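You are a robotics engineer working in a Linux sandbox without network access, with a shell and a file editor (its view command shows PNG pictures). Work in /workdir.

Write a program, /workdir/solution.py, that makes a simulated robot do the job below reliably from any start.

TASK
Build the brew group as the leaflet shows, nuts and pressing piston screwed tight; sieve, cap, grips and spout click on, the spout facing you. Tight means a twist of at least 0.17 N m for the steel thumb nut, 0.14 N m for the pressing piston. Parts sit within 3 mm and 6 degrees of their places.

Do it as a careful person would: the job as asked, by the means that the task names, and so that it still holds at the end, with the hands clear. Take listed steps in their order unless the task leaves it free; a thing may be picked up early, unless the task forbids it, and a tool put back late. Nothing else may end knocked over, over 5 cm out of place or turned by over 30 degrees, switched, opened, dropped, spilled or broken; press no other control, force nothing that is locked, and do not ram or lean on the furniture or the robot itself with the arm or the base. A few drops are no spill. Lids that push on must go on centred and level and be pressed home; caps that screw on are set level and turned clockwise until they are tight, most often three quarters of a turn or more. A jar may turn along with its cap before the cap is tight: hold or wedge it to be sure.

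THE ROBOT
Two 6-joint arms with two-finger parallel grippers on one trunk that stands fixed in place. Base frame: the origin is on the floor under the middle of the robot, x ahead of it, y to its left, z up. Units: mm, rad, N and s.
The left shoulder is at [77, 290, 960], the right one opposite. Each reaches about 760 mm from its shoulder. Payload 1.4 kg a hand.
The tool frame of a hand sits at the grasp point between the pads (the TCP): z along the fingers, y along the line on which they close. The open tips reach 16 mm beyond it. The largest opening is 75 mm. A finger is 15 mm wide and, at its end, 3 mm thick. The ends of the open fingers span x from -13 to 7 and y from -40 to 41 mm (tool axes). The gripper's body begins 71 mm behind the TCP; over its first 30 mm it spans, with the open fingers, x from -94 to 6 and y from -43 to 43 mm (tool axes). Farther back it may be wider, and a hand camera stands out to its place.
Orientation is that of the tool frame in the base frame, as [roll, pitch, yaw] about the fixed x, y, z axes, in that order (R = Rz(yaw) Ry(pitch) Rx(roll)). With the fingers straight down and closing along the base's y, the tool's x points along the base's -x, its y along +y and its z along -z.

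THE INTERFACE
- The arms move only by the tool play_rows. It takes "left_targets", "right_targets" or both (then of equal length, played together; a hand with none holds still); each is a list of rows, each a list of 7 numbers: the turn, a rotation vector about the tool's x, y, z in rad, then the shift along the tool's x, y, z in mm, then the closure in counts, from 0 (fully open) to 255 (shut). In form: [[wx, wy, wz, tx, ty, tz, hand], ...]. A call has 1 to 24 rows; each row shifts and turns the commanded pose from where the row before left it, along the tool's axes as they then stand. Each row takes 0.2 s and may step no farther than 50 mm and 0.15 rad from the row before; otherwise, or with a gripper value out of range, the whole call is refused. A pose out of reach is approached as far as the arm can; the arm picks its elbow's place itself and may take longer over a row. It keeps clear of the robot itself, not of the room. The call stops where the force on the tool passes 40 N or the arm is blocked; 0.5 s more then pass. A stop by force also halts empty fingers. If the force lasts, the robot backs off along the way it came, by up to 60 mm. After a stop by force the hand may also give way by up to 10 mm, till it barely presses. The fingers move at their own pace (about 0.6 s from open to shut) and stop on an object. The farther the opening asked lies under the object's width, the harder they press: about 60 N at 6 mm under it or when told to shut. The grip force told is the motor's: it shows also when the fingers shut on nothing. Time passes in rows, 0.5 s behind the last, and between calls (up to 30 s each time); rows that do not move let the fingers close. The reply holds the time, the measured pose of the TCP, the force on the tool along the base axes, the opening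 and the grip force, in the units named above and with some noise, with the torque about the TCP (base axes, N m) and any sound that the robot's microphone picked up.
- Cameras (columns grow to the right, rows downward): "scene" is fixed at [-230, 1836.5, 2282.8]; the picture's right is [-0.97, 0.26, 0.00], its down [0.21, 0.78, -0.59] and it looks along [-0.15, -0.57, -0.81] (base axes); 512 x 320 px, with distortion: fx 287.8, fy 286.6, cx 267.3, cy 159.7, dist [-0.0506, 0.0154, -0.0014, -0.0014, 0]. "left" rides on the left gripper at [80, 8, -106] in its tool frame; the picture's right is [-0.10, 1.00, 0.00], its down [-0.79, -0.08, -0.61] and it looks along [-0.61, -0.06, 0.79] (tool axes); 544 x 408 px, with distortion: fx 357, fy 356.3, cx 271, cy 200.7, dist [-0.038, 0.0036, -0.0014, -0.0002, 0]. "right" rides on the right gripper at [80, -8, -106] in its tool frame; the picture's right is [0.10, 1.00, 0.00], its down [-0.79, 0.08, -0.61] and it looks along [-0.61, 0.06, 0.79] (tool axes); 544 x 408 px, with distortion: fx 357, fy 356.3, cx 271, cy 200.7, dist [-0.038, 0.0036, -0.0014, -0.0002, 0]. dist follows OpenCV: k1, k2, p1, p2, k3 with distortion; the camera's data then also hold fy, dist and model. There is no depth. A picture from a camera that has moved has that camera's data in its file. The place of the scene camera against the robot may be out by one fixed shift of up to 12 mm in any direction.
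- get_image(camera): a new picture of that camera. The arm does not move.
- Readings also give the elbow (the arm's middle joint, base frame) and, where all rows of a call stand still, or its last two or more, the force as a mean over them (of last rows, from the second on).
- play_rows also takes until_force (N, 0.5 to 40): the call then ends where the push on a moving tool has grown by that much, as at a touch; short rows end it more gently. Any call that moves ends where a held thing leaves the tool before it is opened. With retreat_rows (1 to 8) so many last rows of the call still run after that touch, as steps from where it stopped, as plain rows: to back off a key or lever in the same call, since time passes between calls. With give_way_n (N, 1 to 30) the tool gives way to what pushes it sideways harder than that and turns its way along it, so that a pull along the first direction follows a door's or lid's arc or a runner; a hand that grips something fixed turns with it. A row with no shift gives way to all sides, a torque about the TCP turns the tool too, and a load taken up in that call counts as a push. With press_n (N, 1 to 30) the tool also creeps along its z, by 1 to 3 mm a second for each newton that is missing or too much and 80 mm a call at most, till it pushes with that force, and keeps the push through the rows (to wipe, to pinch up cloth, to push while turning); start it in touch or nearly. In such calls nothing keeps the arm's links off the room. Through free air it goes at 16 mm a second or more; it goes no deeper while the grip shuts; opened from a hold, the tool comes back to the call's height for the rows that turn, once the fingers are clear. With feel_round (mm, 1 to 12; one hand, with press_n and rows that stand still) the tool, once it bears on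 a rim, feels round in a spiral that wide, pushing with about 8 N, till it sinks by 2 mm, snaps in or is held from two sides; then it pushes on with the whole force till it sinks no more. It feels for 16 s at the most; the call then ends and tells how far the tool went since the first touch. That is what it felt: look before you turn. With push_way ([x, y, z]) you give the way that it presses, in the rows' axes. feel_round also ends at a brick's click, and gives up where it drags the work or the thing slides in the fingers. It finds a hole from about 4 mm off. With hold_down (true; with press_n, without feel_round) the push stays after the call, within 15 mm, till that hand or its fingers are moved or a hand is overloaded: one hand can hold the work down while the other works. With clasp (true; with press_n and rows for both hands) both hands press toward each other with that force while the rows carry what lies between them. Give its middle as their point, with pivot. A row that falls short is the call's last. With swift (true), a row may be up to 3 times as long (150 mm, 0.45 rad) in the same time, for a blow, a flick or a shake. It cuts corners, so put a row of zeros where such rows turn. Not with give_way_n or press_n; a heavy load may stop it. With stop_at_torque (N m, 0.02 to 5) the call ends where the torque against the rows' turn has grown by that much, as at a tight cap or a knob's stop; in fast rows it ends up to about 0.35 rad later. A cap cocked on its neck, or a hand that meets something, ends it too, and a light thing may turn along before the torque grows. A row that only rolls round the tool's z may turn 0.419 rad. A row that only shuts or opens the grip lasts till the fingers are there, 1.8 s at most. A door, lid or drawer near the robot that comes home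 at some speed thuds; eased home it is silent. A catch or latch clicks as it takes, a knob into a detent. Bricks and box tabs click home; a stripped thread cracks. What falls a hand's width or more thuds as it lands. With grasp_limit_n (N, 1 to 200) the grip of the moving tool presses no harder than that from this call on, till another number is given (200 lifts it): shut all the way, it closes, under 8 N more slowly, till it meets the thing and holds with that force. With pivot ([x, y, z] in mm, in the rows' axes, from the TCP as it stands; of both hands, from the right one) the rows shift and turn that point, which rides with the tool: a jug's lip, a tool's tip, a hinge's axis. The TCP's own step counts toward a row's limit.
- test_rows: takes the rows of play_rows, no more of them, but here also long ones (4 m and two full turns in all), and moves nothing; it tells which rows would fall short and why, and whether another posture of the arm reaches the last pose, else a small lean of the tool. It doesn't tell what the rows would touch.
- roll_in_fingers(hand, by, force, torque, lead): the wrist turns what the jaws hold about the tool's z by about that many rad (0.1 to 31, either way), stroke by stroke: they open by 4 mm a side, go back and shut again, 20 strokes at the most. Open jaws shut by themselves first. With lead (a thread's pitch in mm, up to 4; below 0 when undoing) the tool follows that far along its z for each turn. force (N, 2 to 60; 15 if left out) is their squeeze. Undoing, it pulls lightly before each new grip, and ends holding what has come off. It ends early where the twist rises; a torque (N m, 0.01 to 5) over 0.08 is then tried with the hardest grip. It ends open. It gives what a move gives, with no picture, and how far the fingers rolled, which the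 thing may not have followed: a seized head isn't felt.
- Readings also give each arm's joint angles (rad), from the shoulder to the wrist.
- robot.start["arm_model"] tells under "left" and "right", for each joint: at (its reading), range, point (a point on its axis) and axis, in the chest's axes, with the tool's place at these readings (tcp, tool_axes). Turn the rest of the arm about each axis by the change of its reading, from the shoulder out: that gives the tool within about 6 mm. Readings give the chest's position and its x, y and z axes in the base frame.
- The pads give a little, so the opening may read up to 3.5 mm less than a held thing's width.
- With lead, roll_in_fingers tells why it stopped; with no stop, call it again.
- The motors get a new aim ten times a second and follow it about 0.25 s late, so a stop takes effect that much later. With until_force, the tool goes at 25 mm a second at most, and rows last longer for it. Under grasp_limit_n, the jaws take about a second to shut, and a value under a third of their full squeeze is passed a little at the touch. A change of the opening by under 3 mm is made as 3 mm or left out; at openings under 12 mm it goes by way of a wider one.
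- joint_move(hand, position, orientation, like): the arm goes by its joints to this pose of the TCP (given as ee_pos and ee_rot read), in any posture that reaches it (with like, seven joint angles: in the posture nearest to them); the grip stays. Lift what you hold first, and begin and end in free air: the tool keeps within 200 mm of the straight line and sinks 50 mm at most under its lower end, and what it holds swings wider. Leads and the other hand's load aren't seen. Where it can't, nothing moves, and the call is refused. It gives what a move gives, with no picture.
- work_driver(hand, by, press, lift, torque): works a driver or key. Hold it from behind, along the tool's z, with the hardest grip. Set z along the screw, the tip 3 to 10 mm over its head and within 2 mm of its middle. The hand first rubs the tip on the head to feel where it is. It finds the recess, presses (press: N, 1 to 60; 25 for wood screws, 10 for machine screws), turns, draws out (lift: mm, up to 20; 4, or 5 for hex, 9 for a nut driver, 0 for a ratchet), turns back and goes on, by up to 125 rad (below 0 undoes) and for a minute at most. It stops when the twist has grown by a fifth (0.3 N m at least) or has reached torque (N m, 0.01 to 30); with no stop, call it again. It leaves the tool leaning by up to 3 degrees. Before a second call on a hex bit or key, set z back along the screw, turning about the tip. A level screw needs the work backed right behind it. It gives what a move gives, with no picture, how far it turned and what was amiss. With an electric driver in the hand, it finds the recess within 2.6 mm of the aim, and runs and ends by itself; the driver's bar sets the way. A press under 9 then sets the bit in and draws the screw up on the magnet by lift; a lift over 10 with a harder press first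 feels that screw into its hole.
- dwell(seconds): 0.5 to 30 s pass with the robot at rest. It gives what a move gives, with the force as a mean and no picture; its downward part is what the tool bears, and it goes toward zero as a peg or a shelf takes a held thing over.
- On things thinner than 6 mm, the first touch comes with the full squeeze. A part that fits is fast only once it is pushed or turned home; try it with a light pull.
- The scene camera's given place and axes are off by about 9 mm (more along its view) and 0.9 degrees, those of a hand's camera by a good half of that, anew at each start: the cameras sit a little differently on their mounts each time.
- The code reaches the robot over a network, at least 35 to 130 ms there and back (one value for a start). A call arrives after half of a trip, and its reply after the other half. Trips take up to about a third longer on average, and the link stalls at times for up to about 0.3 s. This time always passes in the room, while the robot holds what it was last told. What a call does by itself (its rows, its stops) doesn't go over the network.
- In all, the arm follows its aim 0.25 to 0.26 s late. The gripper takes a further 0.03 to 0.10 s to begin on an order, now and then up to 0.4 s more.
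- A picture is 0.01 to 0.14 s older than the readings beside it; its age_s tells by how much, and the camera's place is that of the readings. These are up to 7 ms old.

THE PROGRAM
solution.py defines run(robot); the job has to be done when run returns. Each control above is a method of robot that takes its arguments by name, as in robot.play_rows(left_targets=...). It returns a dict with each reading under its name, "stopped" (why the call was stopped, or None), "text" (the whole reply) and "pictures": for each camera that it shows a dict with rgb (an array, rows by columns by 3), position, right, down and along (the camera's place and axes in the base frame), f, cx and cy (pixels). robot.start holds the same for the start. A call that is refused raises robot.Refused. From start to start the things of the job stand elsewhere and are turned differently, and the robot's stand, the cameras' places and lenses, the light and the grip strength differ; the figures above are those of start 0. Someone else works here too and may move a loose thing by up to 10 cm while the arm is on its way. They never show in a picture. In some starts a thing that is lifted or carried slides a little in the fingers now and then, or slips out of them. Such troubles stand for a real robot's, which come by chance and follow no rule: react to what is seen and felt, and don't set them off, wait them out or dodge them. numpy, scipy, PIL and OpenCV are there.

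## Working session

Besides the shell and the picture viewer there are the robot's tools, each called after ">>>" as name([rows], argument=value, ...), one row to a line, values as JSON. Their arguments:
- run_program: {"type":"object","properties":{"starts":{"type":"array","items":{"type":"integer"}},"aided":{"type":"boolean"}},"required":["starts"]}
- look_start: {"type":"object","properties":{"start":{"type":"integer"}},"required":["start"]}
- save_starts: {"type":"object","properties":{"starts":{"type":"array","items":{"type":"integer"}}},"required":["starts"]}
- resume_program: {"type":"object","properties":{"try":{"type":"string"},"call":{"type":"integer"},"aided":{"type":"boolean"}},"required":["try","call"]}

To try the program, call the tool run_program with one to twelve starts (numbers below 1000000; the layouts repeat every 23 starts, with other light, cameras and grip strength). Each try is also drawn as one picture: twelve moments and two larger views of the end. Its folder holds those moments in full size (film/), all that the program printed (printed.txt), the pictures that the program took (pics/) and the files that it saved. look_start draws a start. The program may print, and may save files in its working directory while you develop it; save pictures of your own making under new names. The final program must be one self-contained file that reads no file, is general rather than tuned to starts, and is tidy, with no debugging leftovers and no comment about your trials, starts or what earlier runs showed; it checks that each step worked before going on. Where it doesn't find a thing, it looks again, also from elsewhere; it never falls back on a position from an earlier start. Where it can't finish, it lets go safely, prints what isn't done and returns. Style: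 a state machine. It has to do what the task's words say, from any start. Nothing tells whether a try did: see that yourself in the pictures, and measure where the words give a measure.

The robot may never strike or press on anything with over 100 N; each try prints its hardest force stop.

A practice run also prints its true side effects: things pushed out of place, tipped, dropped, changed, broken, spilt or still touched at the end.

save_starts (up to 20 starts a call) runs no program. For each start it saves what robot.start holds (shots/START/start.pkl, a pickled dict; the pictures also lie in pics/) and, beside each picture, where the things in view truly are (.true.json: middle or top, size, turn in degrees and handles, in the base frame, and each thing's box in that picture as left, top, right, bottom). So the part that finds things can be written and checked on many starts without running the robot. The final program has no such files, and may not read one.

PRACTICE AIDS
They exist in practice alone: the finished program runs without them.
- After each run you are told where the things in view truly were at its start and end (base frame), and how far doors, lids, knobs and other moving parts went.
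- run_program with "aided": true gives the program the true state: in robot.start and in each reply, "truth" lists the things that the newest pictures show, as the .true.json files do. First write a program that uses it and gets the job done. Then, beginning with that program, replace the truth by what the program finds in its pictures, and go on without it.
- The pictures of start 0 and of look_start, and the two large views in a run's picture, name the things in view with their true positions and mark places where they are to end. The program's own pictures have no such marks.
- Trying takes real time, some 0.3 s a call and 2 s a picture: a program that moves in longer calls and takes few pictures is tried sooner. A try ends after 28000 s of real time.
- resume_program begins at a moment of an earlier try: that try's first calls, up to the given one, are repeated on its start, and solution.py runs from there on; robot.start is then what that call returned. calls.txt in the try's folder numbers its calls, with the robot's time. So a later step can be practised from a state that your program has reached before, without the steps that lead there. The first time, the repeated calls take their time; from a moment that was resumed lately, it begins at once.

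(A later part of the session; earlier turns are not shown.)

```bash
cd /workdir; wc -l src/*.py; cat src/f_arm.py
```

```text
   103 src/a_base.py
   220 src/b_solid.py
    49 src/c1_gripper.py
   151 src/c2_parts.py
    36 src/c3_steps.py
   216 src/d_vision.py
    77 src/e_kinematics.py
   299 src/f_arm.py
    59 src/g_bench.py
   209 src/h_eyes.py
   218 src/i_find.py
   126 src/j_space.py
   210 src/k_grasp.py
    52 src/l_drag.py
    34 src/l_screw.py
   502 src/m_worker.py
   202 src/n_job.py
    76 src/z_dev.py
  2839 total
# ---------------------------------------------------------------- one arm: where it truly is, and how to command it

STIFFNESS = np.array([80, 80, 80, 10, 10, 10]) * 1000.0  # N mm for each rad
FRICTION = np.array([5, 9, 7.5, 9, 9.2, 10.5]) / 1000  # how far a moving joint trails its command without a load
BACKLASH = np.array([3.1, 1.5, 0.2, 0.35, 1.6, 0.8]) / 1000
FLEX = np.array([0, 0.3, 0.7, 11.0, 15.0, 0]) / 1e6  # bend that the motors do not see, rad for each N mm
# An arm's errors: six joint offsets, the shift of its foot and the tilt of its foot.
ERROR_MEAN = np.array([0, 0.022, 0, 0, 0, 0, 0, 0, 1.2, 0, -0.017])
ERROR_SPREAD = np.array([0.01, 0.012, 0.015, 0.06, 0.03, 0.05, 4, 4, 5, 0.005, 0.01])
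HAND_SET = shift(z=-0.7) @ turn(Y, -0.0042)  # how the hand truly sits on the wrist
MID_REACH = np.array([0, 0.8, 1.3, 1.04, 0, 0])


def weight_torques(hand, q):
    T, places, axes = joint_frames(hand, q)
    points = np.array([places[1:3].mean(0), places[2:4].mean(0), places[3], places[4], apply(T, [-40, 0, -100])])
    borne = np.array([[14], [10], [4.5], [4], [7]]) * np.tri(5, 6, 1)
    return (borne * (np.cross(points[:, None] - places, -Z) * axes).sum(2)).sum(0)


def weight_bend(hand, q):
    """How much more than in mid-reach the arm's own weight bends its joints."""
    return FLEX * (weight_torques(hand, q) - [0, 9500, 5500, 400, 0, 0])


def foot(hand, errors):
    """Where an arm's foot stands, given that the arm was set up to read true in mid-reach."""
    tilt = pose(R=rot([*errors[9:11], 0]))
    read, true = forward(hand, [MID_REACH, MID_REACH + errors[:6]])[:, :3, 3]
    return pose(read - apply(tilt, true) + errors[6:9]) @ tilt


class Arm:
    def __init__(self, hand, reading):
        self.hand, self.mount, self.tint = hand, nominal_mount(hand), np.zeros(2)
        self.q = read_joints(hand, reading)
        self.aim, self.slack, self.bias = self.q.copy(), np.zeros(6), np.zeros(6)
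        self.width, self.closure = reading[hand + "_gripper_width"], 0
        self.held, self.in_hand = None, None
        self.calibrate(ERROR_MEAN)

    def calibrate(self, errors):
        self.errors, self.foot = errors, foot(self.hand, errors)

    def resistance(self, q):
        """How far the joints droop under their command, and how far they trail it as they move."""
        sag = weight_torques(self.hand, q) / STIFFNESS
        return 0.028 * sag + (self.pushing(q, -WEIGHT.get(self.held.kind, 0.1) * Z) if self.held else 0), FRICTION + 0.1 * abs(sag)

    @property
    def at_ease(self):
        """The aim that keeps the arm where it is, with no force."""
        return self.q - self.resistance(self.q)[0]

    @property
    def twist(self):
        """The clockwise torque, in N m, with which the hand turns what it holds."""
        return ((self.at_ease - self.aim - self.resistance(self.q)[1]) * STIFFNESS)[5] / 1000

    def note(self, reading, aims):
        """Takes in a reading after the joints were sent along the aims."""
        q, moved = self.q, self.q + self.slack
        for aim in aims:
            droop, friction = self.resistance(aim)
            q = q.clip(aim + droop - friction, aim + droop + friction)
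            moved = moved.clip(q - BACKLASH, q + BACKLASH)
            self.aim, self.slack = aim, moved - q
        self.q, self.width = read_joints(self.hand, reading), reading[self.hand + "_gripper_width"]

    @property
    def bent(self):
        """The joint angles with their play and bend."""
        return self.q + self.slack + weight_bend(self.hand, self.q)

    @property
    def tool(self):
        return self.true_pose(self.bent)

    def true_pose(self, bent):
        return self.foot @ forward(self.hand, bent + self.errors[:6]) @ HAND_SET

    def pose_at(self, q):
        return self.true_pose(q + weight_bend(self.hand, q))

    def rough_joints(self, T):
        return inverse(self.hand, inv(self.foot) @ T @ inv(HAND_SET)) - self.errors[:6]

    def joints_for(self, T):
        q = self.rough_joints(T)
        return q - weight_bend(self.hand, q)

    def lead(self, path):
        """Aims that lie far enough ahead of a path for the joints to follow it against their friction and play."""
        aims, q, side = [], self.q + self.slack, ((self.aim - self.at_ease) / FRICTION).clip(-1, 1) / 2
        for target in path:
            moves, (droop, friction) = abs(target - q) > 0.0003, self.resistance(target)
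            side, q = np.where(moves, np.sign(target - q), side), np.where(moves, target, q)
            aims.append(target + side * (friction + BACKLASH) - droop)
        return aims

    def driving(self, joints, steps):
        """Aims that take some joints through steps from where they are, while friction holds the others."""
        aims = np.tile(self.at_ease, (len(steps), 1))
        aims[:, joints] = np.array(self.lead(self.q + self.slack + steps))[:, joints]
        return aims

    def trimming(self, steps):
        """Aims that bring the joints a small step further, always from the same side."""
        swings = np.outer([2.2, 2.2, -0.8, -0.8], self.resistance(self.q)[1])
        return self.at_ease + steps + self.slack - BACKLASH + self.bias + swings

    def pushing(self, q, force, point=None):
        """What to add to an aim so that the tool pushes with a force at a point."""
        J = jacobian(self.hand, q)
        torque = np.zeros(3) if point is None else np.cross(point - self.pose_at(q)[:3, 3], force)
        return J.T @ np.r_[force, torque] / STIFFNESS

    def rows(self, aims, closures):
        poses = forward(self.hand, np.array([self.aim, *aims]))
        return [[*step[3:], *step[:3], closure] for step, closure in zip(offset(poses[:-1], poses[1:]).tolist(), closures)]

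    def shapes(self, width=None):
        """The gripper's solids with their poses in the tool frame."""
        half = (self.width if width is None else width) / 2
        return [(FINGERS[self.hand, s], shift(y=s * half)) for s in (1, -1)] + [(PALM, np.eye(4)), (CAMERA_ARM, np.eye(4))]

    def balls(self, q):
        """Centres and radii of balls that cover the upper arm, the forearm, the wrist and the hand."""
        T, places, _ = joint_frames(self.hand, q + self.errors[:6])
        centres = np.r_[np.linspace(places[1], places[2], 5), np.linspace(places[2], places[3], 7)[1:], places[4:5],
                        apply(T, HAND_BALLS[:, :3])]
        return apply(self.foot, centres), np.r_[np.full(5, 60.0), np.full(5, 45.0), 55, 62, HAND_BALLS[:, 3]]


class Levers:
    """How three joints steer a point of the tool: some drive it along an axis, the others trim it sideways."""

    def __init__(self, arm, point, axis):
        J = jacobian(arm.hand, arm.q + arm.errors[:6])
        self.J = J = J[:3] + np.cross(J[3:].T, arm.tool[:3, :3] @ point).T

        def worth(joints):
            return abs(unit(J[:, joints[0]]) @ axis * np.linalg.det(unit(J[:, joints].T))) * (0.6 if 2 in joints else 1)

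        drive, *trims = max([1, 3, 4], [1, 2, 4], [3, 1, 4], [2, 1, 4], key=worth)
        self.drives, self.trims = ([drive], trims) if axis[2] > 0.5 else ([3, 4], [1])
        self.rate = self.steps(axis, self.drives)
        self.rate /= axis @ J @ self.rate

    def steps(self, way, joints=None):
        """The turns of the joints that best move the point along a way."""
        steps, joints = np.zeros(6), joints or self.drives + self.trims
        steps[joints] = np.linalg.pinv(self.J[:, joints]) @ way
        return steps

    def aside(self, way):
        """How far the driving joints alone would miss the end of a way."""
        return np.linalg.norm(way - self.J @ self.steps(way, self.drives))


def closure_for(width):
    return int(round(255 * (1 - np.clip(width, 0, WIDEST) / WIDEST)))


def stepped(hand, waypoints, length=40.0, angle=0.13):
    """The straight joint path through the waypoints, cut into steps no longer than given; the first is left out."""
    path = []
    for a, b in zip(waypoints, waypoints[1:]):
        poses = forward(hand, np.linspace(a, b, 9))
        far = np.linalg.norm(np.diff(poses[:, :3, 3], axis=0), axis=1).max() / length
        wide = np.linalg.norm(rotvec(poses[:-1, :3, :3].transpose(0, 2, 1) @ poses[1:, :3, :3]), axis=1).max() / angle
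        path += list(np.linspace(a, b, int(8 * max(far, wide)) + 2)[1:])
    return path


class Body:
    """The robot's two arms, and the calls that move them."""

    def __init__(self, robot):
        self.robot, self.reading = robot, robot.start
        self.arms = {hand: Arm(hand, robot.start) for hand in HANDS}
        self.sounds = ""

    def other(self, arm):
        return self.arms[OTHER[arm.hand]]

    def rest(self, arm):
        """Makes the arm's command its present pose."""
        aim = arm.at_ease.clip(*JOINT_RANGE)
        T = forward(arm.hand, aim)
        with contextlib.suppress(self.robot.Refused):
            self.reading = self.robot.joint_move(hand=arm.hand, position=T[:3, 3].tolist(),
                                                 orientation=Rotation.from_matrix(T[:3, :3]).as_euler("xyz").tolist())
        arm.note(self.reading, [aim])

    def take_in(self, arm, reading, aims):
        trace_motion(arm, reading, aims)
        self.reading = reading
        self.sounds += reading["text"]
        arm.note(reading, aims)
        self.other(arm).note(reading, [])
        trace_call(arm, reading)

    def play(self, arm, orders, width=None, **options):
        """Sends aims for the joints and widths for the fingers to an arm, in turn. Tells whether all were carried out."""
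        pace, rows, done = 3 if options.get("swift") else 1, [], True
        for order in orders if width is None else [width, *orders]:
            path = [rows[-1][0] if rows else arm.aim]
            if np.ndim(order):
                path = stepped(arm.hand, path + [order.clip(*JOINT_RANGE)], 49 * pace, 0.147 * pace)
            else:
                arm.closure = closure_for(order)
            rows += [(aim, arm.closure) for aim in path]
        while rows and done:
            (aims, closures), rows = zip(*rows[:24]), rows[24:]
            self.take_in(arm, self.robot.play_rows(**{arm.hand + "_targets": arm.rows(aims, closures)}, **options), aims)
            done = not self.reading["stopped"] and "out of reach" not in self.reading["text"]
        if not done:
            self.rest(arm)
        if arm.held and arm.width < 2.5:
            lost, arm.held = arm.held, None
            lost.T = arm.tool @ arm.in_hand
            raise Trouble("the %s slipped from the fingers" % lost.kind)
        return done

    def follow(self, arm, waypoints, length=40.0, width=None):
        """Moves along straight joint paths and eases into the last waypoint."""
        path = stepped(arm.hand, [arm.q + arm.slack, *waypoints], length, 0.125)
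        before = path[-2] if len(path) > 1 else arm.q + arm.slack
        return self.play(arm, arm.lead(path[:-1] + [0.2 * before + 0.8 * path[-1], path[-1], path[-1]]), width)

    def line(self, arm, target, length=15.0, width=None):
        """Moves the tool in a straight line."""
        start = arm.tool
        twist = offset(start, target)
        count = int(np.linalg.norm(twist[:3]) / (0.95 * length)) + 1
        return self.follow(arm, [arm.joints_for(nudge(start, twist * k / count)) for k in range(1, count + 1)], length, width)

    def correct(self, arm, target):
        """Takes out most of a small error with all joints."""
        miss, ahead = arm.joints_for(target) - arm.q - arm.slack, arm.aim - arm.at_ease
        _, friction = arm.resistance(arm.q)
        lag = np.where(np.sign(miss) * ahead > 0.5 * friction, np.minimum(abs(ahead), 1.2 * friction), 0.85 * friction + BACKLASH)
        self.play(arm, [arm.at_ease + (abs(miss) > 0.0015) * (miss + np.sign(miss) * lag)])

    def settle(self, arm, target, point, axis=Z, within=0.5, short=(-1.0, 1.0), tries=8, span=15.0):
        """Brings a point of the tool over its target, short of it along an axis by so much. Gives the error left.

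        The joints land a little off at random, so a few are trimmed again and again while friction holds the rest.
        A wrong roll counts as much as it shifts what lies a span away from the point.
        """
        trims = []
        for attempt in range(tries + 1):
            levers, miss = Levers(arm, point, axis), apply(target, point) - apply(arm.tool, point)
            roll = -offset(arm.tool, target)[5]
            rolling = roll * np.eye(6)[5] * (span * abs(roll) > 0.6 * within)
            steps = rolling + levers.steps(miss - levers.J @ rolling)
            arm.bias[trims] = (arm.bias[trims] + 0.3 * steps[trims]).clip(-0.006, 0.006)
            ahead, error, hover = -miss @ axis, np.hypot(levers.aside(miss), span * roll), min(np.mean(short), 5.5)
            level, true = short[0] - 0.15 * attempt < ahead < short[1] + 0.15 * attempt, error < within * (1 + 0.15 * attempt)
            trace('     settle', error, ahead, levers.drives, steps * 1000)
            if attempt == tries or level and true:
                return error
            if error > 5 and ahead > -2:
                trims = []
                self.correct(arm, pose(max(hover, 2) * levers.J @ levers.rate) @ target)
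                continue
            heights = np.interp(range(6), (1, 4), (5.5, hover))
            aims = arm.driving([] if level else levers.drives, steps + np.outer(heights, levers.rate))
            trims = [] if true else levers.trims + [5] * bool(rolling[5])
            aims[2:, trims] = arm.trimming(steps)[:, trims]
            self.play(arm, aims[2 * level:])

    def advance(self, arm, target, point, axis, depth):
        """Drives a point of the tool through its target, so deep against an axis, while friction holds the trimmed joints."""
        levers, miss = Levers(arm, point, axis), apply(target, point) - apply(arm.tool, point)
        steps = levers.steps(miss) + np.outer(np.interp(range(6), (0, 4), (min(-miss @ axis - 1, 3), -depth)), levers.rate)
        eased = arm.at_ease + steps[-1] * np.isin(range(6), levers.drives)
        self.play(arm, [*arm.driving(levers.drives, steps), eased])

    def push(self, arm, point, axis, force, stir=0.0):
        """Pushes with a point of the tool against an axis, ever harder up to a force, while a sideways force goes round."""
        levers = Levers(arm, point, axis)
        rates = levers.steps(-axis) * np.linalg.norm(levers.J, axis=0)
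        lag = np.sign(rates) * (abs(rates) > 0.25) * arm.resistance(arm.q)[1]
        efforts = np.r_[np.linspace(0.2, 0.4, 10 if stir else 1), 0.45, 0.6, 0.8, np.ones(7 if stir else 3), 0.7, 0.4, 0.15, 0]
        angles = np.arange(len(efforts)) * 0.9
        stirs = stir * np.interp(angles, (0, 9, 17, 20), (0.5, 1, 1.2, 0))
        forces = np.c_[stirs * np.cos(angles), stirs * np.sin(angles), -force * efforts] @ swing(Z, axis).T
        self.play(arm, [arm.at_ease + lag + arm.pushing(arm.q, force, apply(arm.tool, point)) for force in forces])

    def look(self, arm):
        return Shot(Picture(self.robot.get_image(camera=arm.hand)["pictures"][arm.hand]), arm)

    def grip(self, arm, width, force=200):
        """Opens the fingers to a width, or with a width of zero shuts them with a force."""
        return self.play(arm, [], width, grasp_limit_n=force)
```

```bash
cd /workdir; cat src/m_worker.py
```

```text
# ---------------------------------------------------------------- skills: moving, looking, taking and fitting

SURVEY = {  # x, y, z, heading, pitch, lean
    "left": ((270, 540, 970, -40, 5, -5), (310, 480, 940, -20, 10, -15), (410, 550, 940, -50, 15, 5),
             (470, 370, 940, 90, 10, 0), (500, 410, 1000, -40, 15, 10), (440, 330, 940, -40, 15, -10),
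             (310, 310, 940, -40, 15, -15), (500, 120, 940, -30, 15, -15), (400, 20, 940, -70, 15, 0)),
    "right": ((300, -440, 940, 50, 5, 10), (370, -420, 940, 30, 10, 15), (490, -370, 940, 90, -30, 0),
              (520, -280, 970, 30, 15, 0), (420, -240, 940, -40, 10, 0), (310, -260, 940, 30, 15, 15),
              (420, -280, 940, 50, 15, 10), (450, -120, 940, 90, 5, 0), (360, 50, 940, 40, 15, 15))}
CLOSE_UPS = ((0, -85, -75, 60), (0, -85, 75, 25), (0, 85, 75, 50), (0, 85, -75, 30), (1, -85, 95, 45))  # board, x, y, elevation
IN_FINGERS = sigmas((1.0, 0.2, 1.0), (1.0, 3.0, 1.0))
SLID = sigmas((4, 0, 4), (0, 12, 0))
PLAY = sigmas(0.15, 0.2)
PAD = shift(z=10)


class Worker:
    def __init__(self, robot):
        self.body = Body(robot)
        self.arms = list(self.body.arms.values())
        self.bench, self.base, self.built = None, None, {}
        self.drag_force = {arm: 7.0 for arm in self.arms}

    # -- moving

    def space(self, arm, but=None):
        other = self.body.other(arm)
        return Space(arm, self.bench, but, [other.balls(other.q)])

    def travel(self, arm, goal, width=None):
        """Takes an arm to a posture on a free way; the other arm makes room if it has to."""
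        other = self.body.other(arm)
        if self.space(arm).clearance(goal) < min(Space(arm, self.bench).clearance(goal), 5):
            self.park(other)
        change = width is not None and abs(width - arm.width) > 3
        early = change and self.space(arm).clearance(arm.q, width) > 8
        arm.width = width if early else arm.width
        way = self.space(arm).path(goal, patient=self.parked(other))
        if way is None and not self.parked(other):
            if not np.allclose(goal, parking(arm)):
                self.park(other)
            way = self.space(arm).path(goal)
        if way is None:
            raise Trouble("no free way for the %s arm" % arm.hand)
        done = self.body.follow(arm, way, 30 if len(way) > 1 else 40, width if early else None)
        if not done or (abs(offset(arm.pose_at(goal), arm.tool)) > sigmas(16, 4)).any():
            raise Trouble("the %s arm was held up" % arm.hand)
        if change and not early:
            self.body.grip(arm, width)

    def parked(self, arm):
        return abs(arm.q - parking(arm)).max() < 0.1

    def park(self, arm):
        if not self.parked(arm):
            self.travel(arm, parking(arm))

    # -- looking

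    def survey(self):
        """Pictures of the whole bench from well above it; each time from somewhat other places."""
        shots = []
        for arm in self.arms:
            for k, (*place, heading, pitch, lean) in enumerate(SURVEY[arm.hand]):
                elsewhere = standing(*RANDOM.normal(0, [20, 20, 0, 0.15]) * bool(self.bench))
                goal = arm.joints_for(hand_pose(place, heading * DEG, pitch * DEG, lean * DEG) @ elsewhere).clip(*JOINT_RANGE)
                if not self.bench:
                    self.body.follow(arm, [goal], width={0: 75, 1: 45, 2: 14}.get(k))
                elif self.space(arm).clearance(goal) > 12:
                    self.travel(arm, goal, 14)
                shots.append(self.body.look(arm))
            self.park(arm) if self.bench else self.body.follow(arm, [parking(arm)])
        return shots

    def adjust(self, shots, sightings):
        calibrate(self.arms, [sighting for sighting in sightings if sighting.count > 20])
        for shot in shots:
            shot.locate()

    def register(self, shots, boards, spread, reaches):
        """Fits the arms' errors and the places of the boards and the base to the edges in some pictures."""
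        things, landmarks = self.bench.things if self.bench else [], boards + [self.base] * bool(self.base)
        sightings = [Sighting(shot, landmark, things, spread, reaches) for shot in shots for landmark in landmarks]
        self.adjust(shots, [sighting for sighting in sightings if sighting.support > 0.35])
        self.bench = Bench(boards, *colour_plan(shots, "table"), things)

    def take_stock(self, steps):
        """Calibrates the cameras and the arms on the boards and the base, and finds the parts."""
        self.bench = self.base = None
        for arm in self.arms:
            self.body.rest(arm)
            self.body.follow(arm, [parking(arm)])
        shots = self.survey()
        for arm in self.arms:
            own = [shot for shot in shots if shot.arm is arm]
            fit_mount(arm, own[:2] + own[4::2])
            arm.tint = table_tint([shot.picture for shot in own])
        self.adjust(shots, [])
        boards = rough_boards(shots)
        for reach in (50, 25, 10):
            self.adjust(shots, [Sighting(shot, board, [], sigmas(8, 3), (reach, reach), ColourPicture(shot, ["wood"], ["table"]))
                                for shot in shots for board in boards])
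        self.register(shots, boards, sigmas(8, 3), (5, 4, 3, 2))
        self.base = Thing("base", self.find_base(shots))
        self.bench.things = [self.base]
        self.register(shots, boards, sigmas(8, 3), (4, 3, 2, 1.5))
        self.register(shots, boards, sigmas(8, 3), (3, 2, 1.5, 1.5))
        self.find_parts(shots, steps)
        shots += self.close_ups()
        self.register(shots, boards, sigmas(5, 0.5), (8, 6, 4, 3, 2))
        self.register(shots, boards, sigmas(8, 3), (3, 2, 1.5, 1.5))
        self.find_parts(shots, steps)

    def close_ups(self):
        """Pictures of the boards from as low as the arms work."""
        shots = []
        for k, arm in enumerate(self.arms):
            for across, x, y, elevation in CLOSE_UPS:
                board = self.bench.boards[k - across]
                with contextlib.suppress(Trouble):
                    spot = apply(board.T, [(x, SIDE[arm.hand] * y, 20)])
                    shots.append(self.view_of(board, 210, [arm], shots[-1:], elevation, spot))
            self.park(arm)
        return shots

    def search(self, steps):
        """Finds the boards and the loose parts anew."""
        shots = self.survey()
        for board in self.bench.boards:
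            starts = board.T, fit_by_colour(board.kind, board.T, shots)
            board.T = max((fit_thing(board.kind, T, shots, self.bench.things, LYING_FLAT) for T in starts), key=first)[1]
        self.bench = Bench(self.bench.boards, *colour_plan(shots, "table"), self.bench.things)
        self.find_parts(shots, steps)

    def find_base(self, shots, near=np.zeros(3), within=2000):
        score, T = Search(self.bench, shots, self.loose).find("base", near, within)
        if score < 0.3:
            raise Trouble("the base was not found")
        options = T, T @ turn(Z, np.pi)
        if self.base:
            return max(options, key=lambda option: option[:3, 0] @ self.base.T[:3, 0])
        return max(options, key=lambda option: label_contrast(option, shots))

    @property
    def loose(self):
        return [thing for thing in self.bench.things if thing is not self.base and thing not in self.built]

    def find_parts(self, shots, steps):
        """Finds the parts for some steps anew."""
        self.bench.things = [self.base, *self.built]
        search = Search(self.bench, shots, self.bench.things)
        for kind in sorted((step.kind for step in steps), key=list(PAINT).index):
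            score, T = search.find(kind)
            if score > 0.28:
                self.bench.things.append(Thing(kind, T))
                search.add(self.bench.things[-1])
            trace_thing(kind, score, T)

    def view_of(self, thing, distance, arms, shots=(), elevation=55, points=None):
        """A picture of a thing, or of some points at it, from another side than the given ones."""
        return self.body.look(self.aim_at(thing, distance, arms, [shot.camera for shot in shots], elevation, points))

    def aim_at(self, thing, distance, arms, cameras, elevation, points=None):
        """Takes the best placed of the arms to a good view, and gives that arm."""
        points = apply(thing.T, probes(thing.kind)) if points is None else points
        screens = [other.shown() for other in self.bench.things if other is not thing and np.linalg.norm(other.middle - thing.middle) < 220]
        options = []
        for arm in arms:
            other = self.body.other(arm)
            hand = [Shown(solid, [Link(other.tool @ T)]) for solid, T in other.shapes()] if len(arms) == 1 else []
            space = self.space(arm) if hand else Space(arm, self.bench)
            cost, goal = space.viewpoint(points, distance, cameras, elevation, screens + hand)
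            options.append((cost + 0.25 * self.parked(arm) + np.linalg.norm(SHOULDERS[arm.hand] - thing.middle) / 2000, arm, goal))
        _, arm, goal = min(options, key=first)
        if goal is None:
            raise Trouble("no view of the " + thing.kind)
        self.travel(arm, goal, WIDEST)
        return arm

    def inspect(self, thing):
        """Takes a close look at a loose part from two sides, or more if it is not where it was."""
        shots, others = [], [other for other in self.bench.things if other is not thing]
        for extra in (0, 0, 120, 0, 120):
            shots = shots[-3:] + [self.view_of(thing, 160 + 1.2 * thing.solid.radius + extra, self.arms, shots[-2:])]
            if len(shots) > 1:
                score, T = Search(self.bench, shots, others).find(thing.kind, thing.middle, 60 if len(shots) == 2 else 160)
                trace_thing(thing.kind, score, T, shots)
                if score > 0.3:
                    moved = np.linalg.norm(apply(T, thing.solid.middle) - thing.middle)
                    thing.T = T
                    if score > FOUND and moved < 30:
                        return True
        return False

    def move_build(self, T):
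        for thing in [*self.built, self.base]:
            thing.T = T @ inv(self.base.T) @ thing.T

    def measure(self, shots, holder=None, free=None):
        """Fits the build, the hands and a held part to pictures that were all taken as things now stand.

        Gives the likeness of each thing, and for each arm the change from its own reckoning to the fit.
        """
        stand = Link(self.base.T, sigmas((0.7, 0.7, 0.02), (0.01, 0.01, 0.4)))
        tools = {arm: Link(arm.tool, sigmas(0.6, 0.1)) for arm in self.arms}
        items = {self.base: Shown(self.base.solid, [stand])}
        for thing in self.built:
            spread = sigmas(2, 4) if thing is free else PLAY
            items[thing] = Shown(thing.solid, [stand, Link(inv(stand.T) @ thing.T, spread)])
        if holder:
            free = holder.held
            items[free] = Shown(free.solid, [tools[holder], Link(PAD, IN_FINGERS), Link(inv(PAD) @ holder.in_hand)])
        views = []
        for shot in shots:
            other = self.body.other(shot.arm)
            hand = [Shown(solid, [tools[other], Link(T)], 0) for solid, T in other.shapes()]
            views.append(shot.view([*items.values(), *hand], tools[shot.arm]))
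        fit(views, (7, 5, 4, 3, 2, 1.5), 300)
        if free and fit_anew(free.kind, items[free], shots, views, SLID if holder else sigmas((2, 2, 6), 4)):
            fit(views, (3, 2, 1.5), 300)
        for thing, item in items.items():
            thing.T = chained(item.links)
        if holder:
            holder.in_hand = chained(items[free].links[1:])
        trace_views(views, items[free or self.base])
        return ({thing: mean_likeness(thing.kind, item, shots, views) for thing, item in items.items()},
                {arm: tools[arm].T @ inv(arm.tool) for arm in self.arms})

    # -- the base

    def look_at_base(self):
        shots, riders = [], [Thing(thing.kind, inv(self.base.T) @ thing.T) for thing in self.built]
        for _ in range(3):
            shots.append(self.view_of(self.base, 270, [arm for arm in self.arms if not arm.held], shots))
            score, T = refit_base(self.base.T, shots, self.loose, riders)
            if score < FOUND and len(shots) > 1:
                score, T = refit_base(self.find_base(shots, self.base.middle, 200), shots, self.loose, riders)
            trace_thing("base", score, T)
            if score > FOUND:
                return self.move_build(T)
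        raise Trouble("the base was not found")

    def drag_base(self, goal):
        """Takes the base by a rod, bears half its weight and slides it some way toward its goal."""
        taken = (self.bench.ground(PLAN) > TABLE) | (self.bench.room == 0)
        for thing in self.loose:
            taken[cells_of(thing.cloud)] = True
        room, options = depth_in(~taken) - depth_in(taken), []
        for side in (1, -1):
            way = pulls(self.base.T, goal, side, room)
            for part in (way, way[:1]):
                if found := rod_grasp(self.arms, self.bench, self.base, side, part):
                    options.append((base_error(part[-1][1], goal, room) + found[0], side, part, *found[1:]))
                    break
        if not options:
            raise Trouble("no hold on the base")
        _, side, way, arm, tool = min(options, key=first)
        self.park(self.body.other(arm))
        self.travel(arm, arm.joints_for(tool @ shift(z=-LIFT)), 36)
        self.body.line(arm, tool)
        self.body.grip(arm, 0)
        for pull, _ in way if 4 < arm.width < 10 else ():
            start, force = arm.tool, self.drag_force[arm] * unit(pull) + 10 * Z
            shares = np.r_[0, 0, 0, np.linspace(0, 1, 12), np.ones(5)]
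            efforts = np.r_[0.25, 0.5, 0.75, np.ones(13), 0.75, 0.5, 0.25, 0]
            path = [arm.joints_for(pose(share * pull) @ start) for share in shares]
            self.body.play(arm, [q + arm.pushing(q, effort * force) - arm.resistance(q)[0] for q, effort in zip(path, efforts)])
            moved = (arm.tool - start)[:3, 3] * [1, 1, 0]
            self.move_build(dragged(self.base.T, side, moved))
            self.drag_force[arm] = np.clip(self.drag_force[arm] + 0.2 * (pull - moved) @ unit(pull), 2, 16)
            trace('  drag', arm.hand, pull, moved, self.base.T[:2, 3], yaw_of(self.base.T) / DEG, self.drag_force[arm])
        self.body.play(arm, [arm.at_ease])
        self.body.line(arm, arm.tool @ shift(z=-LIFT), width=36)

    # -- taking and putting down

    def last_look(self, arm, thing):
        """A part's likeness from just over it, and how far off the arm reckons it. The things round it tell the height."""
        shot, tool = self.body.look(arm), Link(arm.tool, sigmas(1.0, 0.05))
        near = [other for other in self.bench.things + self.bench.boards
                if other is not thing and np.linalg.norm(other.middle - thing.middle) < 150 + other.solid.radius]
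        spreads = np.outer([3] + [1] * len(near), sigmas((0.5, 0.5, 0.05), (0.02, 0.02, 0.3)))
        items = [Shown(one.solid, [Link(pose(one.middle), spread), Link(pose(-one.middle) @ one.T)])
                 for one, spread in zip([thing, *near], spreads)]
        view = shot.view(items, tool)
        fit([view], (10, 9, 7, 5, 4, 3, 2, 1.5), 160)
        trace_views([view], items[0])
        seen = arm.tool @ inv(tool.T) @ chained(items[0].links)
        return likeness(thing.kind, shot, view, items[0])[0], apply(seen, thing.solid.middle) - thing.middle

    def take(self, thing, move):
        """Picks a part up. Tells whether it was there."""
        arm, body = move.arm, self.body
        self.park(body.other(arm))
        self.travel(arm, arm.joints_for(shift(z=LIFT) @ move.pick), move.opening)
        score, miss = self.last_look(arm, thing)
        trace('  take', thing.kind, arm.hand, score, miss)
        if score < 0.25 or np.linalg.norm(miss) > 8:
            return False
        tool = pose(miss) @ move.pick
        body.line(arm, shift(z=16) @ tool)
        if np.linalg.norm((arm.tool - tool)[:2, 3]) > (move.opening - move.grasp.width) / 5:
            body.correct(arm, shift(z=14) @ tool)
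        if not self.close_on(thing, move, tool):
            return False
        body.line(arm, shift(z=LIFT) @ arm.tool)
        thing.T = arm.tool @ arm.in_hand
        return True

    def close_on(self, thing, move, tool):
        """Comes down on a part from just above and shuts the fingers. Tells whether they hold it as planned."""
        arm, body = move.arm, self.body
        body.line(arm, shift(z=0.5) @ tool, 5)
        for attempt in range(3):
            error = body.settle(arm, shift(z=1.3 * attempt) @ tool, PAD[:3, 3], within=1.4, tries=3)
            slip = offset(arm.tool, tool)
            body.grip(arm, 0, SQUEEZE.get(thing.kind, 200))
            excess = arm.width - move.grasp.width
            trace('  shut', arm.width, move.grasp.width, error, slip * [1, 1, 1, 57, 57, 57])
            if -4.5 < excess < 1.8:
                arm.held, arm.in_hand = thing, nudge(np.eye(4), slip * [1, 0, 1, 0, 1, 0]) @ inv(move.grasp.T)
                return True
            if excess < 0 or attempt == 2:
                break
            body.grip(arm, move.opening)
        self.let_go(arm, move.opening)
        return False

    def let_go(self, arm, width, up=LIFT):
        self.body.play(arm, [arm.at_ease])
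        if arm.held:
            arm.held.T, arm.held = arm.tool @ arm.in_hand, None
        self.body.line(arm, shift(z=up) @ arm.tool, 10, width)

    def put_down(self, move):
        arm, thing = move.arm, move.arm.held
        self.park(self.body.other(arm))
        tool = move.goal @ move.grasp.T
        cloud = apply(tool @ arm.in_hand, thing.solid.extremes)
        tool = shift(z=(self.bench.ground(cloud) - cloud[:, 2]).max()) @ tool
        self.travel(arm, arm.joints_for(shift(z=LIFT) @ tool))
        self.body.line(arm, shift(z=-3.5) @ tool, 7)
        self.let_go(arm, min(move.grasp.width + 16, WIDEST))

    # -- fitting

    def off_seat(self, thing, seat):
        """The twist from a seat to a built part, leaving out the turns that make no difference."""
        twists = offset(seat, thing.T @ symmetries(thing.kind, 360))
        return twists[np.linalg.norm(twists[:, 3:], axis=1).argmin()]

    def seat_of(self, step):
        """Where a step's part belongs, given how the part that takes it stands."""
        seat = self.base.T @ step.seat
        for host, earlier in self.built.items():
            if host.kind == HOSTS.get(step.kind):
                due, mouth_ = self.base.T @ earlier.seat, apply(seat, step.depth * Z)
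                seat = pose((apply(nudge(due, self.off_seat(host, due)) @ inv(due), mouth_) - mouth_) * [0.8, 0.8, 1]) @ seat
        return seat

    def present(self, arm, step, spin, earlier):
        """Holds the part over its seat and looks at both with both cameras. Gives the seat as the arm reckons it."""
        thing, other, cloud = arm.held, self.body.other(arm), arm.held.solid.cloud
        foot = cloud[cloud[:, 2] < 12]
        foot = foot[::len(foot) // 30 + 1]
        for attempt in range(3):
            tool = self.seat_of(step) @ shift(z=step.depth + 7) @ spin @ inv(arm.in_hand)
            if leeway(arm.joints_for(tool), 0.46) < 0.02:
                raise Trouble("the %s sits too far askew in the fingers" % thing.kind)
            if np.linalg.norm((tool - arm.tool)[:3, 3]) > 20:
                self.travel(arm, arm.joints_for(pose(10 * Z + self.seat_of(step)[:3, 2] * [16, 16, 4]) @ tool))
            elif self.space(arm).clearance(arm.joints_for(tool)) < Space(arm, self.bench).clearance(arm.joints_for(tool)) - 10:
                self.park(other)
            self.body.line(arm, tool, 6)
            thing.T = arm.tool @ arm.in_hand
            own = self.body.look(arm)
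            if attempt and not self.parked(other):
                side = self.body.look(other)
            else:
                side = self.view_of(thing, 185 + thing.solid.radius / 2, [other], [own, *earlier], 25, apply(thing.T, np.r_[foot, foot - 7 * Z]))
            earlier[:] = [side]
            before = arm.in_hand
            scores, changes = self.measure([own, side], arm)
            trace('  scores', np.array(list(scores.values())), 'hand', offset(before, arm.in_hand) * [1, 1, 1, 57, 57, 57],
                  'shift', [apply(changes[a], thing.middle) - thing.middle for a in self.arms], true_in(self.base, thing))
            if scores.pop(thing) < 0.12 or max(scores.values()) < 0.2:
                raise Trouble("the %s is not seen over its seat" % thing.kind)
            seat = inv(changes[arm]) @ self.seat_of(step) @ spin
            if np.linalg.norm(offset(seat, arm.tool @ arm.in_hand)[3:6 if thing.kind in NOT_ROUND else 5]) < step.askew:
                break
        return seat

    def short_of(self, arm, seat):
        """How far the held part still is from its seat; without end if it is beside it."""
        twist = offset(seat, arm.tool @ arm.in_hand)
        return twist[2] if np.linalg.norm(twist[:2]) < 4 else np.inf

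    def enter(self, arm, entry, depth):
        """Pecks with the held part round the mouth of its seat until it goes in so deep. Tells whether it did."""
        body, axis, point = self.body, entry[:3, 2], arm.in_hand[:3, 3]
        span = min(arm.held.solid.radius, 40) if arm.held.kind in NOT_ROUND else 12

        def height():
            return offset(entry, arm.tool @ arm.in_hand)[2]

        for attempt in range(6):
            if self.short_of(arm, entry) < -depth:
                break
            spot = entry @ pose(RANDOM.normal(0, 0.25 * attempt ** 0.5, 3) * [1, 1, 0])
            error = body.settle(arm, spot @ inv(arm.in_hand), point, axis, 0.5, (1.5, 12), 7, span)
            trace('  over', error, offset(entry, spot)[:2], offset(entry, arm.tool @ arm.in_hand) * [1, 1, 1, 57, 57, 57])
            body.advance(arm, spot @ inv(arm.in_hand), point, axis, 5.5 if axis[2] > 0.5 else 3)
            trace('  peck', offset(entry, arm.tool @ arm.in_hand) * [1, 1, 1, 57, 57, 57])
            if height() > -depth and (height() < -1 or attempt % 3 == 2 or axis[2] < 0.5):
                body.push(arm, point, axis, 4 if axis[2] > 0.5 else 5.5, 1.5)
                trace('  stir', offset(entry, arm.tool @ arm.in_hand) * [1, 1, 1, 57, 57, 57])
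        return self.short_of(arm, entry) < -depth

    def insert(self, arm, step, seat):
        """Works the held part into its seat. Tells whether it went in."""
        body, axis, point = self.body, seat[:3, 2], arm.in_hand[:3, 3]
        body.sounds = ""
        if not self.enter(arm, seat @ shift(z=step.depth), 1.2 if step.press else 2.7):
            if not step.press or self.short_of(arm, seat) > step.depth + 1.5:
                return False
        if self.short_of(arm, seat) > step.thread + 5 and not step.press:
            body.line(arm, seat @ shift(z=step.thread - 3) @ inv(arm.in_hand), 6)
            trace('  slid', offset(seat, arm.tool @ arm.in_hand) * [1, 1, 1, 57, 57, 57])
        for force, stir in ((0.6 * step.press, 0), (step.press, 0), (1.3 * step.press, 2)) if step.press else ((4, 1), (9, 2.5), (20, 3)):
            if "click" in body.sounds if step.press else self.short_of(arm, seat) < step.thread + (1.5 if force < 10 else 3):
                return True
            body.push(arm, point, axis, force, stir)
            trace('  push', force, stir, offset(seat, arm.tool @ arm.in_hand) * [1, 1, 1, 57, 57, 57])
        return "click" in body.sounds or self.short_of(arm, seat) < (2.5 if step.press else step.thread + 6)

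    def withdraw(self, arm, step, seat):
        self.body.line(arm, seat @ shift(z=step.depth + 12) @ inv(arm.in_hand), 8)

    def misfit(self, thing, shots):
        """A built part's likeness in pictures, and the twist by which it is off its seat."""
        scores, _ = self.measure(shots, free=thing)
        twist = self.off_seat(thing, self.seat_of(self.built[thing]))
        trace('  misfit', thing.kind, scores[thing], twist * [1, 1, 1, 57, 57, 57], true_in(self.base, thing))
        return scores[thing], twist

    def fresh_views(self, thing):
        """A picture of a built part with each hand, from other places than where they are."""
        for arm in self.arms:
            self.aim_at(thing, 190 + thing.solid.radius, [arm], [hand.tool @ hand.mount for hand in self.arms], 35)
        return [self.body.look(arm) for arm in self.arms if not self.parked(arm)]

    # -- screwing

    def run_on(self, arm):
        """Turns a part that has just been set on its thread as far as the hand can, so that the thread takes."""
        thing, sweep = arm.held, [arm.tool]
        thing.T, arm.held = arm.tool @ arm.in_hand, None
        space, onward = self.space(arm, thing), pose(thing.middle) @ turn(Z, -15 * DEG) @ pose(-thing.middle)
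        while len(sweep) < 10:
            q = arm.joints_for(onward @ sweep[-1])
            if leeway(q) < 0.03 or space.clearance(q) < 0:
                break
            sweep.append(onward @ sweep[-1])
        self.body.play(arm, turning(arm, sweep, 5), swift=True)
        trace('  run on', len(sweep), 'lag', (arm.aim - arm.at_ease) * 1000, 'off', offset(sweep[-1], arm.tool) * [1, 1, 1, 57, 57, 57], arm.twist)

    def screw(self, thing, step):
        """Turns a part down its thread with a light grip that slips in the end, then tightens it. Tells whether it is tight."""
        seat, width, body = self.seat_of(step), HOLDS[thing.kind][0][2], self.body
        arm, sweep = widest_sweep(self.arms, self.bench, thing, seat)
        if arm is None:
            raise Trouble("no hand can turn the " + thing.kind)
        self.park(body.other(arm))
        self.travel(arm, arm.joints_for(shift(z=24) @ sweep[0]), width + SCREW_PLAY)
        body.line(arm, sweep[0], 7)
        body.settle(arm, sweep[0], PAD[:3, 3], within=1.5, short=(-1.5, 2.5), tries=2)
        tight = False
        for stroke in range(7):
            orders = [width + SCREW_PLAY, *swinging_back(arm, sweep)] if stroke else []
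            body.play(arm, [*orders, 0, *turning(arm, sweep, 4)], swift=True, grasp_limit_n=14)
            trace('  stroke', 'lag', (arm.aim - arm.at_ease) * 1000, 'off', offset(sweep[-1], arm.tool) * [1, 1, 1, 57, 57, 57], arm.width, arm.twist)
            if abs(arm.width - width) > 4:
                break
            if DEV.peek: self.misfit(thing, [body.look(arm)]); trace(true_of(thing.kind, thing.middle))
            if (arm.twist > 0.12 or stroke == 6) and (tight := self.tighten(arm, sweep, width, step.torque)):
                break
        self.let_go(arm, width + SCREW_PLAY, 20)
        return tight

    def tighten(self, arm, sweep, width, torque):
        """Takes a part hard and twists it with about twice a torque. Tells whether it held out against that."""
        self.body.play(arm, [width + SCREW_PLAY, *swinging_back(arm, sweep[-3:]), 0], swift=True, grasp_limit_n=200)
        for _ in range(8):
            before, lag = arm.q[5], arm.resistance(arm.q)[1][5]
            twisting = jacobian(arm.hand, arm.q)[5] * -1000 * (torque + 0.2) / STIFFNESS - lag * np.eye(6)[5]
            self.body.play(arm, [arm.at_ease + share * twisting for share in (0.5, 1, 1, 1)])
            trace('  tighten', (arm.q[5] - before) * 1000, (arm.aim - arm.at_ease) * 1000, arm.twist, arm.width)
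            if not 0.08 < arm.twist < torque + 0.1:
                break
        return arm.twist > torque + 0.1 and abs(arm.width - width) < 4
```

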